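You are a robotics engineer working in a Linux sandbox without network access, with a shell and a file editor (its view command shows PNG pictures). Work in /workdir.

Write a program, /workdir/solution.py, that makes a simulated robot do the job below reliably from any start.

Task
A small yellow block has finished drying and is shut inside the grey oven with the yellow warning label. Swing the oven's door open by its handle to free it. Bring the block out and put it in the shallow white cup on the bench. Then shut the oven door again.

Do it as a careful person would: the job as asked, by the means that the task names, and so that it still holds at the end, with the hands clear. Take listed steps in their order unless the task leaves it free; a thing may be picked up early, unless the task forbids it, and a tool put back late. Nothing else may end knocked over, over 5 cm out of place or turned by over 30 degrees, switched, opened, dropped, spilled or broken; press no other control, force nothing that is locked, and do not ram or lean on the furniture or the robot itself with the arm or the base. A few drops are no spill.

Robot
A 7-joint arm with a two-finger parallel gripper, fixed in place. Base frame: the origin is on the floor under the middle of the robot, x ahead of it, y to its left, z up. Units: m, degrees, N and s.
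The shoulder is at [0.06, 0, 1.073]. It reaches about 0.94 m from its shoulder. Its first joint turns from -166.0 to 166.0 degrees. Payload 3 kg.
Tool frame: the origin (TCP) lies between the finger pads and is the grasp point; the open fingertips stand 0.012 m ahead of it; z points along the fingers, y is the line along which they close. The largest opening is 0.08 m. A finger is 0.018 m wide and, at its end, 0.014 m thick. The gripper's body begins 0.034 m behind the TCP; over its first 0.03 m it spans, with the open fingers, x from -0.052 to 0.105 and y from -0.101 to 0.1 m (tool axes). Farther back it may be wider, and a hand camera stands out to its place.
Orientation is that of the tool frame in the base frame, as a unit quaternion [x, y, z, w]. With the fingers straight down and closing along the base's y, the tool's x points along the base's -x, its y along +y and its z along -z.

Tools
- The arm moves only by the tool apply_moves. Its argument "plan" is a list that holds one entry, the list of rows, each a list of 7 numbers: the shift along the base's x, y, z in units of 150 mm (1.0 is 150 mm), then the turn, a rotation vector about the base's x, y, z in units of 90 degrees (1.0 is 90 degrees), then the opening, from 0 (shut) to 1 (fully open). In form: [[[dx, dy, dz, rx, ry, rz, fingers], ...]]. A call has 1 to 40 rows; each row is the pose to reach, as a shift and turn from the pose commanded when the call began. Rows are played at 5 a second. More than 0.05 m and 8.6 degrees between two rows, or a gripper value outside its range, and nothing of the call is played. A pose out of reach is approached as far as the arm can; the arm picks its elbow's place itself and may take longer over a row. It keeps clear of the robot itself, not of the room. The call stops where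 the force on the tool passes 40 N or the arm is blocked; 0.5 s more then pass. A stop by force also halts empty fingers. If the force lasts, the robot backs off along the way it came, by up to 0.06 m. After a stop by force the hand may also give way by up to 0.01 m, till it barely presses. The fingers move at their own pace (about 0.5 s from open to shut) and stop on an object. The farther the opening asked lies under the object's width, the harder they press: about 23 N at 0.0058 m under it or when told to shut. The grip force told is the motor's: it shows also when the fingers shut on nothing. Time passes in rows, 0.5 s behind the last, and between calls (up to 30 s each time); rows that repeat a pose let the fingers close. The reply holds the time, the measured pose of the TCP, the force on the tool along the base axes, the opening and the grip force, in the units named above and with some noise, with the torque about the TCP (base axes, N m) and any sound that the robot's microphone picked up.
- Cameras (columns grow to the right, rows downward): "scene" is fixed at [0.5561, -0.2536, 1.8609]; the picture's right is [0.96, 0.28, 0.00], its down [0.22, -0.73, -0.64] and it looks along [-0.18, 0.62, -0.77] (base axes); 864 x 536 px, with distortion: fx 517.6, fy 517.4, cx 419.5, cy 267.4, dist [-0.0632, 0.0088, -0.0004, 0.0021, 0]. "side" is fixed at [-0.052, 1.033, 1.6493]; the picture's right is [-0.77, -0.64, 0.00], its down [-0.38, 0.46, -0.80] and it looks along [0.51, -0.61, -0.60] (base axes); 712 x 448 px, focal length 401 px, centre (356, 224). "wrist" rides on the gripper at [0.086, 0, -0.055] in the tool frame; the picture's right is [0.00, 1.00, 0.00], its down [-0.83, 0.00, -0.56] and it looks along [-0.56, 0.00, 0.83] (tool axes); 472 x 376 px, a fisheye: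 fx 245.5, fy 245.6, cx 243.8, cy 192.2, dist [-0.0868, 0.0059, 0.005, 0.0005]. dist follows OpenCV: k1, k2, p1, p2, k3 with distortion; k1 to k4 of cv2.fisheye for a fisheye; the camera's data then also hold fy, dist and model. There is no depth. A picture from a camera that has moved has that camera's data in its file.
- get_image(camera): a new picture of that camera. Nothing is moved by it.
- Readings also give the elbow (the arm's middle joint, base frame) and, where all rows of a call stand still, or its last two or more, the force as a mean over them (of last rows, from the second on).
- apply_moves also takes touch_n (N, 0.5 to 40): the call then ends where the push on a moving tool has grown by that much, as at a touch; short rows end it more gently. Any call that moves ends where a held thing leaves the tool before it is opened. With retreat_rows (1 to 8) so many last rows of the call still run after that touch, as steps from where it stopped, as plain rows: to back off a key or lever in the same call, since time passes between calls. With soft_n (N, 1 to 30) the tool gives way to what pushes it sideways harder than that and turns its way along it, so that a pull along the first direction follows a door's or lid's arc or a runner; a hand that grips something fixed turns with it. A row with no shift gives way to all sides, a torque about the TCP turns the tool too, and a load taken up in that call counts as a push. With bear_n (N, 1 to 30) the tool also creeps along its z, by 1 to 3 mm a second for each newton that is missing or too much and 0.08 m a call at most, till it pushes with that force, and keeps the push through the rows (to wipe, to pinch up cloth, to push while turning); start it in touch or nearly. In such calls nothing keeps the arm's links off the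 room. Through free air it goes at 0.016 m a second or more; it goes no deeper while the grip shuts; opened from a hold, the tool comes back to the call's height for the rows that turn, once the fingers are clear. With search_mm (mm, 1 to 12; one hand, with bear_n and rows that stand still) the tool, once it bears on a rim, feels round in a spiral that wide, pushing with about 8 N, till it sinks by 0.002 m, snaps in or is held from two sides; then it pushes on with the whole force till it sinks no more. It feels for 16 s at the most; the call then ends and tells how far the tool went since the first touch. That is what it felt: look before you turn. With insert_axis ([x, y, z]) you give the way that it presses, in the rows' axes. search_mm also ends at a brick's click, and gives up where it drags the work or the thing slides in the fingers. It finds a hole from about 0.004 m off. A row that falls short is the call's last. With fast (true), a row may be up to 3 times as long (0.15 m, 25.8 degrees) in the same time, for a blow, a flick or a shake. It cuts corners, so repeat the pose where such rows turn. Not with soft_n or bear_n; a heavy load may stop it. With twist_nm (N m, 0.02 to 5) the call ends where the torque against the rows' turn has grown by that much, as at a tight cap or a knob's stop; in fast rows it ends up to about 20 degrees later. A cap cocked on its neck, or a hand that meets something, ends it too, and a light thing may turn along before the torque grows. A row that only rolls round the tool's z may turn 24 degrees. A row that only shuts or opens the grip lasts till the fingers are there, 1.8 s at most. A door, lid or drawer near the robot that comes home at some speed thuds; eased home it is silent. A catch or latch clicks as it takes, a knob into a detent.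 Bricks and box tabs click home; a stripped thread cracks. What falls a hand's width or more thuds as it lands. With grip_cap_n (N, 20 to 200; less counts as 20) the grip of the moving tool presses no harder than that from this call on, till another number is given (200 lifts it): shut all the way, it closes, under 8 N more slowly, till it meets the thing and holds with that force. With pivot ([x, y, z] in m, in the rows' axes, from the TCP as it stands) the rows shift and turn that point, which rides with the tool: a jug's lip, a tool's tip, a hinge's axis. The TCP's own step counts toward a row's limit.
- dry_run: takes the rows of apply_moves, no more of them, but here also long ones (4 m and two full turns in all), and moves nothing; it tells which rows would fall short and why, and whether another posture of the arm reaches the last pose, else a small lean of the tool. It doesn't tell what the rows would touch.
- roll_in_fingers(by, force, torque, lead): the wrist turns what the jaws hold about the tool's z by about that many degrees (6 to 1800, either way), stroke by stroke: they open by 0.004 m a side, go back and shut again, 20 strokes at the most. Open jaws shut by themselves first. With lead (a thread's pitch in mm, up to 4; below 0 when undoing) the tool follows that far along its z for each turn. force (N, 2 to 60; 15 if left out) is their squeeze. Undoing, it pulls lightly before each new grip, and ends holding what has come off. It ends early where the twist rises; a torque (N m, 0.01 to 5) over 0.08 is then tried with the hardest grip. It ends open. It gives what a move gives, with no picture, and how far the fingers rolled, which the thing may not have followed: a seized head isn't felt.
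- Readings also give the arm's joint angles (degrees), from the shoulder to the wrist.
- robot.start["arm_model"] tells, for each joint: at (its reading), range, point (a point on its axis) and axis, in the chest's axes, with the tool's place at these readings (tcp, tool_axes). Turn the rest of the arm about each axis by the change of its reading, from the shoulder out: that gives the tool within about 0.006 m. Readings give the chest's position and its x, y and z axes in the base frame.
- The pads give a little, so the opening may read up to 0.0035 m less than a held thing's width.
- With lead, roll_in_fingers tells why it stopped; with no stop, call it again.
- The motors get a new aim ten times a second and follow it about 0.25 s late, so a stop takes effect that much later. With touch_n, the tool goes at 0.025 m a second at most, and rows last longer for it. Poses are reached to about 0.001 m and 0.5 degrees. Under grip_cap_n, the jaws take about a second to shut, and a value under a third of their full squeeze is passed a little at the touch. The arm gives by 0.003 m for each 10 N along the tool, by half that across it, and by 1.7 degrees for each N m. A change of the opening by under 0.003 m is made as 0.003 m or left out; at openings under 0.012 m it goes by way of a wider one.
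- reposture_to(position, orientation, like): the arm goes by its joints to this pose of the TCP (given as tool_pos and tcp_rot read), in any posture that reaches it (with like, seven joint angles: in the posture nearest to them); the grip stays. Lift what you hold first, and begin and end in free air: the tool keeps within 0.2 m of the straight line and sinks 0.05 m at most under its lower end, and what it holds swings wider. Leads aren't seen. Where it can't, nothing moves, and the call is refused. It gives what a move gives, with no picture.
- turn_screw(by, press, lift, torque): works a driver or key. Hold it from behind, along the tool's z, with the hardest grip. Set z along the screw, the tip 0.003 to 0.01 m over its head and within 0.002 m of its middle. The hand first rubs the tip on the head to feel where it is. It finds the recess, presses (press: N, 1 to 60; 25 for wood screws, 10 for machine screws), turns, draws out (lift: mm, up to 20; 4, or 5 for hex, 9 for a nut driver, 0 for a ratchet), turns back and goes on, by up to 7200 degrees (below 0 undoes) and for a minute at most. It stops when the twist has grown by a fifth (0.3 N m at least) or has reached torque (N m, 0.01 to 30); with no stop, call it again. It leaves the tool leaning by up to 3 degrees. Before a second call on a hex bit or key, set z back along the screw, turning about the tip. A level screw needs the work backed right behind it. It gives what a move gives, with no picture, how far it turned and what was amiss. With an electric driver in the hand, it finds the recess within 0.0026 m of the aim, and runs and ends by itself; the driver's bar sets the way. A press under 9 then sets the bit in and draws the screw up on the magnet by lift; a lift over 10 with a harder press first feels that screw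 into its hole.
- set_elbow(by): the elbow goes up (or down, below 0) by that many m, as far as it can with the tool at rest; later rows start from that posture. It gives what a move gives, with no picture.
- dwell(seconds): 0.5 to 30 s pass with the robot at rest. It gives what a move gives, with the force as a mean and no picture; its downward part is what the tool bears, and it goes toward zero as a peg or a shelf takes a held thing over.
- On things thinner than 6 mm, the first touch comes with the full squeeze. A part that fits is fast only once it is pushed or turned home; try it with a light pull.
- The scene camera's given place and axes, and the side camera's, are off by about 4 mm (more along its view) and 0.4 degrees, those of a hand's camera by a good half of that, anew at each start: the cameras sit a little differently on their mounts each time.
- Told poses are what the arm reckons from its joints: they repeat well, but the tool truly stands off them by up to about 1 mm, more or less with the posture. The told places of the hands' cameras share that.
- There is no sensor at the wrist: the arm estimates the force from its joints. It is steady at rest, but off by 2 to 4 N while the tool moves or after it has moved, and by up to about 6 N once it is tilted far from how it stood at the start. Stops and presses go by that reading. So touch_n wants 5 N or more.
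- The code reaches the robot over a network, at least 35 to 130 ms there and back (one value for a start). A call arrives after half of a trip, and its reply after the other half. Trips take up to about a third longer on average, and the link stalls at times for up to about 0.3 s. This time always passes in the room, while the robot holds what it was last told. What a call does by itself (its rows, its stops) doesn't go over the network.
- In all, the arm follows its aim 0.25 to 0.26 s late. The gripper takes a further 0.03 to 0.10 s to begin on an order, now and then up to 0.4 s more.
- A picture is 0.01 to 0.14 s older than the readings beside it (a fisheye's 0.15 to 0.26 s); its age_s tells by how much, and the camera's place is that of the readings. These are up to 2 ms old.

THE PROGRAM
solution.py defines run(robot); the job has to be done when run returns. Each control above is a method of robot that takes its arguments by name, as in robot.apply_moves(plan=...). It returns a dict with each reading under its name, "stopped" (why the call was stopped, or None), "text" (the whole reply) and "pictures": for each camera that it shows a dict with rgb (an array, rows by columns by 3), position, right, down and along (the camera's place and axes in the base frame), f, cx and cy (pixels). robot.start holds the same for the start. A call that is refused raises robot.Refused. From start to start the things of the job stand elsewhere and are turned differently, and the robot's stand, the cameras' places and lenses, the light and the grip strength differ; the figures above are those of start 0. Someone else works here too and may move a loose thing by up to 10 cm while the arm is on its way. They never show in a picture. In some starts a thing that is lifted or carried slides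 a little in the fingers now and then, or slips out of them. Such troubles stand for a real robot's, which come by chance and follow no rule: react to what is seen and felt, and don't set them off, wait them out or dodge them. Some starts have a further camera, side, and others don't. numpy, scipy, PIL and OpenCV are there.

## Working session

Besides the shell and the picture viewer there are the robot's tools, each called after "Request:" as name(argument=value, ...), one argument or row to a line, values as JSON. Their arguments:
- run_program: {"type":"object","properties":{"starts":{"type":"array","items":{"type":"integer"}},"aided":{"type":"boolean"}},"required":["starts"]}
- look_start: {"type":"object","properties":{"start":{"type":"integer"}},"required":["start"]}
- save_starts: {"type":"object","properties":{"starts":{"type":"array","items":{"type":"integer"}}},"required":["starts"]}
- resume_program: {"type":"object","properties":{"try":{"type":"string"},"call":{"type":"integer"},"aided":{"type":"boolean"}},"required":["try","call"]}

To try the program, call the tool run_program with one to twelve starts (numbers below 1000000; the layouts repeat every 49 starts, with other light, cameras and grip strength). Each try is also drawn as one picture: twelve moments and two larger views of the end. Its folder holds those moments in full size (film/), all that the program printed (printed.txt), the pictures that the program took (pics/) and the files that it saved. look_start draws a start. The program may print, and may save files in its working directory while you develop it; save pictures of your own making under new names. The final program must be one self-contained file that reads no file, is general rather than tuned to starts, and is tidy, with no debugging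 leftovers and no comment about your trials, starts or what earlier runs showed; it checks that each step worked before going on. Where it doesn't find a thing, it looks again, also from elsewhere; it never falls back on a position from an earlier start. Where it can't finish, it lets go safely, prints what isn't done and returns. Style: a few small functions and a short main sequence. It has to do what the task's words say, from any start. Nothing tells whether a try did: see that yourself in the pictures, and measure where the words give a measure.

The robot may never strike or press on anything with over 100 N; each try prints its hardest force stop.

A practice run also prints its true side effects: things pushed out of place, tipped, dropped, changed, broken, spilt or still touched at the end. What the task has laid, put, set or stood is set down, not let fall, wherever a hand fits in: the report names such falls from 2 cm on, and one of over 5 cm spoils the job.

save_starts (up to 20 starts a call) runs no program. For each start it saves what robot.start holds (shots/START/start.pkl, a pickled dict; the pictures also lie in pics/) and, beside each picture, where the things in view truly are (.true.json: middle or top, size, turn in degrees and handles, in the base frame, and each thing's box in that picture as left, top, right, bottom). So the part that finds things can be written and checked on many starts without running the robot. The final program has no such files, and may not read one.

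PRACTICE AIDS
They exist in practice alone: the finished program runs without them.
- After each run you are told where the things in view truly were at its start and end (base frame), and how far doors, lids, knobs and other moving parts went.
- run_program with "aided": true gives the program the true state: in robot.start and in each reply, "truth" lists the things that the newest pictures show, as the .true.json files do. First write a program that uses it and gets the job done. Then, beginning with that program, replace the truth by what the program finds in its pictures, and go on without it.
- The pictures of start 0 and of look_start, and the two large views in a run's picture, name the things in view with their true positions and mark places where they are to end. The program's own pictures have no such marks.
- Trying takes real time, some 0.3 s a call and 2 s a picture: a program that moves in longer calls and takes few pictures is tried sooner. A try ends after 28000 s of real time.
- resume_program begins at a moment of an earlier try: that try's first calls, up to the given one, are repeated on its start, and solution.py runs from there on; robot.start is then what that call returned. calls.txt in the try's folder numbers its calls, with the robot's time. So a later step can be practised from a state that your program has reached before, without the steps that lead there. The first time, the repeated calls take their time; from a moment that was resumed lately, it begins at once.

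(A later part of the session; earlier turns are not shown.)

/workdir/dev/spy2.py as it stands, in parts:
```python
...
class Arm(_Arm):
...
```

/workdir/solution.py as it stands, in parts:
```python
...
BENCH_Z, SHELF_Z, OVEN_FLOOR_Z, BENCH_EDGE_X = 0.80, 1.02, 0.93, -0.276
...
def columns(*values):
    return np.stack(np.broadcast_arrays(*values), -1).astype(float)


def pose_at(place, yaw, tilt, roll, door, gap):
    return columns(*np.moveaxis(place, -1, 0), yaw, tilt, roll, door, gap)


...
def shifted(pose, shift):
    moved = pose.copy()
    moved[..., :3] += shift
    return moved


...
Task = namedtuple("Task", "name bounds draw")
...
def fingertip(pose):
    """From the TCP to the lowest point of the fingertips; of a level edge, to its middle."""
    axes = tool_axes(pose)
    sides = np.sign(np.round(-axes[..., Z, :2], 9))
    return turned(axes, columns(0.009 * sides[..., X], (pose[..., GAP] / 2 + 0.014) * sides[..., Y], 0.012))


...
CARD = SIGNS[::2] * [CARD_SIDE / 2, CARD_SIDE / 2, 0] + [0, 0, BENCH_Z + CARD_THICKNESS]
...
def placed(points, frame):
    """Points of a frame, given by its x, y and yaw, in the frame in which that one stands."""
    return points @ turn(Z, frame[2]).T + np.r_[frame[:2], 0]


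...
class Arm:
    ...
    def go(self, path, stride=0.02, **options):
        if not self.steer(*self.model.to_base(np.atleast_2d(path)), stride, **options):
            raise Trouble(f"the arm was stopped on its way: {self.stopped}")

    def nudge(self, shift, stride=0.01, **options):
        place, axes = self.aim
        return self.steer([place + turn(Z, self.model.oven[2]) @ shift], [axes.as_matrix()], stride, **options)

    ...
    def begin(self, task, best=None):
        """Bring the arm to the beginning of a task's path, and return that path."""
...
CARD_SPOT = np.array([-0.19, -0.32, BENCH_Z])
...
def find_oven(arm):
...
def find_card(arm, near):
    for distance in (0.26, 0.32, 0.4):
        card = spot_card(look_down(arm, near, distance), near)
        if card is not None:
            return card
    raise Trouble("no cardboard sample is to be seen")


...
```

Request:
run_program(
  starts=[1],
)

```text
start 1: the program crashed; ended at 153 s after 93 calls; force stops 1, the hardest at 40 N; side effects: none; picture: runs/039_start1/film.png
truly, at the start (base frame, m): drying oven door middle [0.869, 0.152, 1.073], turned to 0.0 degrees (shut 0.0, open 110.0); glue cup top [0.802, 0.45, 0.804], turned 108.0 degrees
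truly, at the end (base frame, m): drying oven door middle [0.869, 0.152, 1.073], turned to 0.0 degrees (shut 0.0, open 110.0); glue cup top [0.802, 0.45, 0.804], turned 108.0 degrees; board sample middle [0.672, -0.39, 0.802], turned -94.0 degrees; pressure gauge needle middle [0.826, -0.365, 0.875], turned to -0.0 degrees (shut 0.0, open 270.0); board sample middle [0.688, -0.18, 0.802], turned -90.0 degrees; pump button middle [0.844, -0.48, 0.895], slid to -0.0 (shut 0.0, open 0.003); board sample middle [0.688, -0.58, 0.802], turned -90.0 degrees; gauge zero button middle [0.844, -0.54, 0.895], slid to -0.0 (shut 0.0, open 0.003); sample clamp ring middle [0.988, -0.48, 1.042], slid to 0.0 (shut 0.0, open 0.042)
truly, parts that move: drying oven door turns from 0 (shut) to 110 (open) degrees: 0 at the start, 0 to 0 on the way, 0 at the end; small made-up carton front flap turns from 0 (shut) to 150 (open) degrees: 100 at the start, 100 to 100 on the way, 100 at the end; drying oven power switch turns from -12 (shut) to 12 (open) degrees: -12 at the start, -12 to -12 on the way, -12 at the end; pressure gauge needle turns from 0 (shut) to 270 (open) degrees: -0 at the start, -0 to -0 on the way, -0 at the end; sample clamp ring slides from 0 (shut) to 42 (open) mm: 0 at the start, 0 to 0 on the way, 0 at the end; sample clamp lever turns from 0 (shut) to 80 (open) degrees: 0 at the start, 0 to 0 on the way, 0 at the end; pump button slides from 0 (shut) to 3 (open) mm: -0 at the start, -0 to -0 on the way, -0 at the end; gauge zero button slides from 0 (shut) to 3 (open) mm: -0 at the start, -0 to -0 on the way, -0 at the end
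30 15 0.06 0.0015 (-0.05, 0) yaw 0 dz -0.0009 [1.398 0.124 3.1  ] [ 2.01  -0.566  2.8  ] [-0.039 -0.001 -0.038]
30 15 0.06 0.0015 (0.05, 0) yaw 0 dz -0.0008 [-0.388 -0.707  4.1  ] [-2.408  0.459  3.   ] [ 0.035 -0.002 -0.181]
45 15 0.06 0.0015 (-0.05, 0) yaw 0 dz -0.0004 [ 0.913 -0.785  2.7  ] [3.083 1.053 3.7  ] [-0.041 -0.002 -0.064]
45 15 0.06 0.0015 (0.05, 0) yaw 0 dz -0.0004 [0.286 0.805 3.9  ] [-3.02   1.149  2.7  ] [ 0.037 -0.002 -0.492]
60 15 0.06 0.0015 (-0.05, 0) yaw 0 dz -0.0010 [1.491 0.525 3.5  ] [3.2   0.054 5.1  ] [-0.04   0.003  0.356]
Traceback (most recent call last):
  File "solution.py", line 1317, in run
    try: globals().get('experiment', _run)(SPY)
         ~~~~~~~~~~~~~~~~~~~~~~~~~~~~~~~~~^^^^^
  File "solution.py", line 1339, in experiment
    arm.go(shifted(path[3:9], [0, 0, dz - sink]), 0.008, bearing=True); f2 = arm.force
    ~~~~~~^^^^^^^^^^^^^^^^^^^^^^^^^^^^^^^^^^^^^^^^^^^^^^^^^^^^^^^^^^^^
  File "solution.py", line 820, in go
    raise Trouble(f"the arm was stopped on its way: {self.stopped}")
<run_path>.Trouble: the arm was stopped on its way: stopped in row 10: the force on the tool passed its limit at 40 N (the readings are from after the stop); the commanded pose is now the measured one
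```

```bash
cd /workdir; cat > dev/x_spin.py <<'E'

def experiment(robot):
    arm = Arm(robot); model = arm.model
    find_oven(arm)
    card = home = find_card(arm, CARD_SPOT)
    total = 0
    for n in range(10):
        if total > 80 and abs(card[X] - home[X]) < 0.03: break
        forward = -1 if card[X] > home[X] - 0.01 else 1
        corners = placed(CARD, card)
        # the corner that a push along x turns anticlockwise
        edge = corners[np.argmax(-forward * corners[:, Y] - 0.6 * forward * corners[:, X])]
        y = edge[Y] + forward * 0.02
        behind = (corners[:, X] * forward).min() * forward - forward * 0.015
        ahead = edge[X] + forward * 0.04
        spots = columns([behind] * 2 + [ahead] * 2, y, BENCH_Z + np.array([0.07, 0.004, 0.004, 0.07]))
        def draw(tilt, roll):
            pose = pose_at(np.zeros(3), 90 + 90 * forward, tilt, 180 * np.round(roll), model.door, 0.001)
            return np.stack([shifted(pose, spot - fingertip(pose)) for spot in spots], 1), (tilt / 30) ** 2
        path = arm.begin(Task('turn', [(3, 25), (-0.49, 1.49)], draw))
        arm.go(shifted(path[1:3], [0, 0, -0.002]), 0.008)
        arm.nudge([0, 0, 0.07])
        new = find_card(arm, card)
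        total += (new[2] - card[2] + 30) % 90 - 30
        print(forward, new - home, total)
        card = new
E
cat src/*.py dev/spy2.py dev/x_spin.py > solution.py
```

```text
(no output)
```

Request:
run_program(
  starts=[1],
)

```text
start 1: the program crashed; ended at 107 s after 56 calls; force stops 0; side effects: none; picture: runs/040_start1/film.png
truly, at the start (base frame, m): drying oven door middle [0.869, 0.152, 1.073], turned to 0.0 degrees (shut 0.0, open 110.0); glue cup top [0.802, 0.45, 0.804], turned 108.0 degrees
truly, at the end (base frame, m): drying oven door middle [0.869, 0.152, 1.073], turned to 0.0 degrees (shut 0.0, open 110.0); glue cup top [0.802, 0.45, 0.804], turned 108.0 degrees; board sample middle [0.688, -0.354, 0.802], turned -61.0 degrees; pressure gauge needle middle [0.826, -0.365, 0.875], turned to -0.0 degrees (shut 0.0, open 270.0); pump button middle [0.844, -0.48, 0.895], slid to -0.0 (shut 0.0, open 0.003); board sample middle [0.688, -0.18, 0.802], turned -90.0 degrees; board sample middle [0.688, -0.58, 0.802], turned -90.0 degrees; board strength tester power switch middle [0.843, -0.605, 0.894], turned to -12.0 degrees (shut -12.0, open 12.0); sample clamp ring middle [0.988, -0.48, 1.042], slid to 0.0 (shut 0.0, open 0.042)
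truly, parts that move: drying oven door turns from 0 (shut) to 110 (open) degrees: 0 at the start, 0 to 0 on the way, 0 at the end; small made-up carton front flap turns from 0 (shut) to 150 (open) degrees: 100 at the start, 100 to 100 on the way, 100 at the end; drying oven power switch turns from -12 (shut) to 12 (open) degrees: -12 at the start, -12 to -12 on the way, -12 at the end; pressure gauge needle turns from 0 (shut) to 270 (open) degrees: -0 at the start, -0 to -0 on the way, -0 at the end; sample clamp ring slides from 0 (shut) to 42 (open) mm: 0 at the start, 0 to 0 on the way, 0 at the end; sample clamp lever turns from 0 (shut) to 80 (open) degrees: 0 at the start, 0 to 0 on the way, 0 at the end; pump button slides from 0 (shut) to 3 (open) mm: -0 at the start, -0 to -0 on the way, -0 at the end; gauge zero button slides from 0 (shut) to 3 (open) mm: -0 at the start, -0 to -0 on the way, -0 at the end
-1 [-0.038 -0.005  8.155] 8.155448715299556
1 [-0.005  0.009 18.79 ] 18.78986492719355
-1 [-0.035  0.01  17.295] 17.29508873973562
1 [-0.001  0.028 29.258] 29.258134853049924
Traceback (most recent call last):
  File "solution.py", line 1317, in run
    try: globals().get('experiment', _run)(SPY)
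         ~~~~~~~~~~~~~~~~~~~~~~~~~~~~~~~~~^^^^^
  File "solution.py", line 1339, in experiment
    path = arm.begin(Task('turn', [(3, 25), (-0.49, 1.49)], draw))
  File "solution.py", line 879, in begin
    raise Trouble(f"there is no clear way to {task.name}")
<run_path>.Trouble: there is no clear way to turn
```

```bash
cd /workdir; ls; wc -l src/*.py; cat src/e_job.py
```

```text
dev
pics
runs
shots
solution.py
src
start0
  302 src/a_model.py
  236 src/b_plan.py
  235 src/c_see.py
  128 src/d_arm.py
  367 src/e_job.py
 1268 total
# ---------------------------------------------------------------- finding things

LOOKOUT_POSTURE = np.array([0, -40, 0, 115, 0, 80, -45])  # drawn in, with the camera facing outward
BENCH_SPOTS = [(-0.1, 0.5), (-0.15, 0.15), (0.05, 0.53), (-0.17, 0.85), (-0.17, -0.25)]
CARD_SPOT = np.array([-0.19, -0.32, BENCH_Z])


def look_down(arm, place, distance):
    return arm.look([*place[:2], BENCH_Z + 0.02], (distance, distance + 0.2), (-90, 90), (55, 90))


def look_into_oven(arm, place, distance):
    return arm.look([*place[:2], SHELF_Z + 0.015], (distance, distance + 0.3), (-35, 35), (15, 65))


def look_at_label(arm, heading):
    """The door's angle and the label's patch, seen from one side; None if it is not seen."""
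    door = arm.model.door
    return spot_door(arm.look(placed(LABEL_MIDDLE, [0, 0, door]), (0.24, 0.4),
                              (door + heading - 20, door + heading + 20), (20, 55)))


def find_oven(arm):
    model = arm.model
    frame = spot_oven([View(picture, model.oven) for picture in arm.robot.start["pictures"].values()])
    for bearing in (0, 45, 90, -45, -90):
        if frame is None:
            arm.transfer(LOOKOUT_POSTURE + bearing * np.eye(7)[0])
            frame = spot_oven([arm.view(camera) for camera in arm.cameras])
    if frame is None:
        raise Trouble("the oven's label is nowhere to be seen")
    model.oven, model.bench_boxes, model.door_boxes = frame, BENCH, DOOR
    sightings = filter(None, (look_at_label(arm, heading) for heading in (-32, 32, 0, -20, 20)))
    patches = [patch for _, patch in itertools.islice(sightings, 2)]
    better, misfit = fit(patches, LABEL, np.zeros(3)) if patches else (None, np.inf)
    if misfit > 1:
        raise Trouble("the oven's label cannot be made out from close by")
    model.oven = np.r_[placed(np.r_[better[:2], 0], frame)[:2], frame[2] + better[2]]


def find_door(arm):
    """Take the door's angle from its label, unless that agrees with where the hand left it open."""
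    for heading in (-25, 0, 25):
        sighting = look_at_label(arm, heading)
        if sighting:
            if sighting[0] < 10 or abs(sighting[0] - arm.model.door) > 4:
                arm.model.door = max(sighting[0], 0.0)
            return
    raise Trouble("the door's label cannot be seen")


def find_cup(arm):
    for spot in BENCH_SPOTS:
        view = look_down(arm, spot, 0.36)
        cup = spot_cup(view, spot, 0.4)
        if cup is not None:
            arm.model.cup, arm.tint = cup, arm.tint * bench_tint(view, spot)
            return
    raise Trouble("the cup is nowhere to be seen")


def find_block(arm):
    """Look closely where the block was last; failing that, search the oven and the bench for it."""
    model = arm.model
    searches = [(look_into_oven, (0.14, y), 0.3) for y in (0.21, 0.3)] + [(look_down, s, 0.36) for s in BENCH_SPOTS]
    for look, place, distance in [(None, None, None)] + searches:
        if look:
            model.block = spot_block(look(arm, place, distance), model.cup, place)
        if model.block is None:
            continue
        if model.block.floor == SHELF_Z:
            view = look_into_oven(arm, model.block.middle, 0.16)
        else:
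            view = look_down(arm, model.block.middle, 0.22)
            cup = spot_cup(view, model.cup, 0.12)
            model.cup = model.cup if cup is None else cup
        model.block = spot_block(view, model.cup, model.block.middle)
        if model.block:
            return model.block
    raise Trouble("the block is nowhere to be seen")


def find_card(arm, near):
    for distance in (0.26, 0.32, 0.4):
        card = spot_card(look_down(arm, near, distance), near)
        if card is not None:
            return card
    raise Trouble("no cardboard sample is to be seen")


# ---------------------------------------------------------------- the door

def pull_handle(arm, ends):
    """Swing the door by its handle. The hand yields along the door to what it feels."""
    model = arm.model
    path = arm.begin(door_task(model.door, ends))
    try:
        arm.go(path[1])
        arm.go(path[2], touch_n=12)
        arm.set_gap(0, bearing=True)
        give = 0.0
        for poses in np.split(path[3:19], 8):
            if abs(arm.width - HANDLE_WIDTH) > 0.004:
                raise Trouble("the handle is not in the fingers")
            give += 0.0001 * arm.force @ turn(Z, model.door)[:, Y]
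            arm.go(shifted(poses, give * turn(Z, poses[:, DOOR_ANGLE])[..., Y]), 0.012, bearing=True)
            model.door = poses[-1, DOOR_ANGLE]
        if model.door < 10:
            arm.feel([0.02, 0, 0], 8)
            model.door = 0.0
    finally:
        arm.set_gap(path[0, GAP])
        arm.back_off(0.07)


def swing_door(arm, ends, good):
    """Swing the door to an angle within ends, till it is seen to stand within the good range."""
    for _ in range(4):
        try:
            pull_handle(arm, ends)
        except Trouble as trouble:
            print("Trouble with the door:", trouble)
        find_door(arm)
        if good[0] <= arm.model.door <= good[1]:
            return
    raise Trouble(f"the door stays at {arm.model.door:.0f} degrees")


def open_door(arm):
    swing_door(arm, (80, 105), (75, 115))


def shut_door(arm):
    swing_door(arm, (1.5, 1.5), (0, 3))


# ---------------------------------------------------------------- drawing the block within reach

def stroke(arm, task, best, press):
    """Draw the block forward; press(arm, poses) gives the stroke's poses at the right height."""
    path = arm.begin(task, best)
    try:
        arm.go(path[1:4], 0.012)
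        arm.go(path[4:15], 0.012, touch_n=15)
        arm.go(press(arm, path[15:]), 0.008, bearing=True)
        arm.model.block = arm.model.block._replace(middle=arm.model.block.middle + path[-1, :3] - path[15, :3])
    finally:
        arm.nudge([0, 0, path[3, Z] - arm.place[Z]])
        arm.go(path[[3, 0]])


def press_with_finger(arm, poses):
    arm.feel([0, 0, -0.012], 5)
    poses = shifted(poses, [0, 0, min(arm.place[Z] - poses[0, Z], 0.001) - 0.0025])
    arm.go(poses[0], bearing=True)
    return poses


def press_with_card(_, poses):
    """The card turns in the fingers before any force is felt, so the hand sinks as it goes."""
    return shifted(poses, columns(0, 0, -0.004 - 0.04 * (poses[0, X] - poses[:, X])))


def slide_card(arm, card, goal):
    """Push a card across the bench till its middle is at the x of goal, and tell how it lies then."""
    for _ in range(4):
        if abs(card[X] - goal) < 0.008:
            return card
        path = arm.begin(slide_task(arm.model, card, goal))
        try:
            arm.go(path[1])
            arm.feel([0, 0, -0.008], 5)
            sunk = shifted(path[4:6], [0, 0, arm.place[Z] - path[1, Z] + 0.0015])
            arm.go(np.r_[path[2:4], sunk], 0.008)
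        finally:
            arm.nudge([0, 0, 0.07])
        card = find_card(arm, np.array([goal, card[Y]]))
    raise Trouble("the cardboard sample does not slide")


def plan_rake(arm, block):
    """The pinch, the task and the plan of a stroke with a card; a safer pinch reaches less far."""
    options = []
    for pinch in PINCHES:
        arm.model.balls = cover(card_outline(pinch))
        task = rake_task(arm.model, block, pinch)
        best = plan(arm.model, task, arm.joints, rounds=24, tries=2)
        if best:
            options.append((best.cost - 200 * pinch.depth, pinch, task, best))
    arm.model.balls = cover()
    if not options:
        raise Trouble("the block lies out of reach")
    return min(options, key=lambda option: option[0])[1:]


def rake_with_card(arm, card, pinch, task, best):
    """Take a card from the bench's edge, draw the block forward with it and lay it down again."""
    path = arm.begin(pinch_task(arm.model, card, pinch._replace(skew=pinch.skew - CARD_DROOP)))
    arm.go(path[1:3], touch_n=12)
    arm.set_gap(0)
    try:
        if arm.width < CARD_THICKNESS / 2:
            raise Trouble("the cardboard sample is not in the fingers")
        arm.model.balls = cover(card_outline(pinch))
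        arm.go(path[3], 0.01)
        lifted = arm.joints
        try:
            stroke(arm, task, best, press_with_card)
        finally:
            arm.transfer(lifted)
            path[:, YAW] -= 1.5 * CARD_DROOP * np.sign(path[:, ROLL])  # the stroke has turned the card up
            arm.go(shifted(path[[3, 2]], [0, 0, 0.0005]), 0.008)
            arm.feel([0.02, 0, 0])
    finally:
        arm.release(path[0, GAP])
        arm.back_off(0.06)


def rake(arm, block):
    """Reach a block beyond the fingers with a cardboard sample, which is then put back."""
    home = find_card(arm, CARD_SPOT)
    pinch, task, best = plan_rake(arm, block)
    try:
        rake_with_card(arm, slide_card(arm, home, BENCH_EDGE_X + 0.024), pinch, task, best)
    finally:
        slide_card(arm, find_card(arm, home), home[X])


# ---------------------------------------------------------------- the block

def take_block(arm, block, task, best):
    path = arm.begin(task, best)
    grip, way_out = path[4].copy(), path[:1]
    try:
        arm.go(path[1:3], touch_n=12)
        if not shows_block(arm.view(), block):
            raise Trouble("the block is not where it was")
        way_out = path[7:]
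        arm.go(path[3:5], touch_n=12)
        arm.set_gap(0)
        if not -0.005 < arm.width - block_width(block, grip[YAW]) < 0.008:
            arm.set_gap(grip[GAP])
            raise Trouble("the block is not squarely in the fingers")
        corners = block.middle + SIGNS * block.size / 2 @ turn(Z, block.yaw).T
        grip[GAP] = arm.width + 0.0045
        arm.hold(Held(grip, (corners - grip[:3]) @ tool_axes(grip), block.size))
        arm.go(path[5], 0.005)
    finally:
        arm.go(way_out, 0.012)


def hover_over_cup(arm):
    """The path that lowers the held block into the cup, with the arm at its top; None if there is none."""
    model = arm.model
    for _ in range(4):
        task = put_task(model, arm.held, [(value, value) for value in model.cup[:2]], CUP_FLOOR_Z)
        best = plan(model, task, arm.joints, tries=2)
        if best is None:
            return None
        path, thought = arm.begin(task, best), model.cup
        cup = spot_cup(arm.view(), thought, 0.13)
        if cup is None:
            find_cup(arm)
            continue
        model.cup = cup
        if np.linalg.norm(cup - thought) < 0.02 and model.can_follow(arm.joints, shifted(path, cup - thought)):
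            return shifted(path, cup - thought)
    return None


def lower_block(arm, path, floor):
    """Lower the held block to a floor and let go; tell whether it got down there."""
    depth = path[-1, Z] - (0.001 if floor == CUP_FLOOR_Z else 0.007)  # deeper, the fingers would jam in the cup
    try:
        if arm.steer(*arm.model.to_base(path[:-1]), 0.01, touch_n=10):
            for _ in range(2):
                if arm.place[Z] > path[-1, Z] + 0.001:
                    arm.feel([0, 0, depth - arm.place[Z]])
        if arm.place[Z] < path[-1, Z] + (0.012 if floor == CUP_FLOOR_Z else 0.025) or not arm.loaded():
            arm.model.block = block_at(arm.place, 0.0, arm.held.size, floor)
            arm.release(path[0, GAP])
            if arm.width < arm.gap - 0.001:
                arm.set_gap(0)
                arm.nudge([0, 0, 0.007])
                arm.set_gap(path[0, GAP])
    finally:
        arm.nudge([0, 0, path[0, Z] - arm.place[Z]])
    return arm.held is None


def put_block(arm):
    """Set the block down in the cup or, if the grip does not suit that, on the bench for a new grip."""
    path = hover_over_cup(arm) if arm.held.grip[TILT] < 35 else None
    if path is None or not lower_block(arm, path, CUP_FLOOR_Z):
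        path = arm.begin(put_task(arm.model, arm.held, [(-0.2, -0.07), (0.1, 0.6)], BENCH_Z))
        if not lower_block(arm, path, BENCH_Z):
            raise Trouble("something is in the block's way")


def fetch_block(arm, block, attempts):
    """Take the block, or else draw it nearer: with a finger where that reaches, or with a card."""
    model, on_shelf = arm.model, block.floor == SHELF_Z

    def attempt(task, rounds):
        """A plan for a task; after two tries that left the block on its spot, the next way has a turn."""
        vain = sum(name == task.name and np.linalg.norm(block.middle - place) < 0.012 for name, place in attempts)
        attempts.append((task.name, block.middle))
        return None if on_shelf and vain % 3 == 2 else plan(model, task, arm.joints, rounds, tries=2)

    task = pick_task(model, block)
    best = None if on_shelf and block.middle[X] > 0.13 else attempt(task, 16)
    if best:
        return take_block(arm, block, task, best)
    if not on_shelf:
        raise Trouble("the block lies out of reach")
    task = stroke_task(model, block, fingertip, (35, 75), (0.001, FULL_OPENING), 0)
    best = attempt(task, 24)
    return stroke(arm, task, best, press_with_finger) if best else rake(arm, block)


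def move_block(arm):
    """Do the next thing that the block's place calls for, till it is seen lying in the cup."""
    attempts, troubles = [], 0
    for _ in range(24):
        try:
            if arm.loaded():
                put_block(arm)
                continue
            if arm.held:
                print("The block has slipped from the fingers.")
                arm.model.block = block_at(arm.place, 0.0, arm.held.size, BENCH_Z)
            arm.release(FULL_OPENING)
            block = find_block(arm)
            if block.floor == CUP_FLOOR_Z:
                return
            fetch_block(arm, block, attempts)
        except Trouble as trouble:
            print("Trouble with the block:", trouble)
            troubles += 1
            if troubles > 8:
                break
    raise Trouble("the block has not been seen in the cup")


# ---------------------------------------------------------------- the job

def let_go(arm):
    """Set down a block that is still in the fingers."""
    try:
        if arm.loaded():
            put_block(arm)
    except (Trouble, arm.robot.Refused) as trouble:
        print("The block is still in the fingers:", trouble)


def run(robot):
    arm = Arm(robot)
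    steps = [("find the oven", find_oven), ("find the cup", find_cup), ("open the door", open_door),
             ("put the block into the cup", move_block), ("shut the door", shut_door)]
    for number, (_, step) in enumerate(steps):
        try:
            step(arm)
        except (Trouble, robot.Refused) as trouble:
            let_go(arm)
            print(f"Not done: {', '.join(name for name, _ in steps[number:])} ({trouble}).")
            return
    print("The block lies in the cup and the oven is shut.")
```

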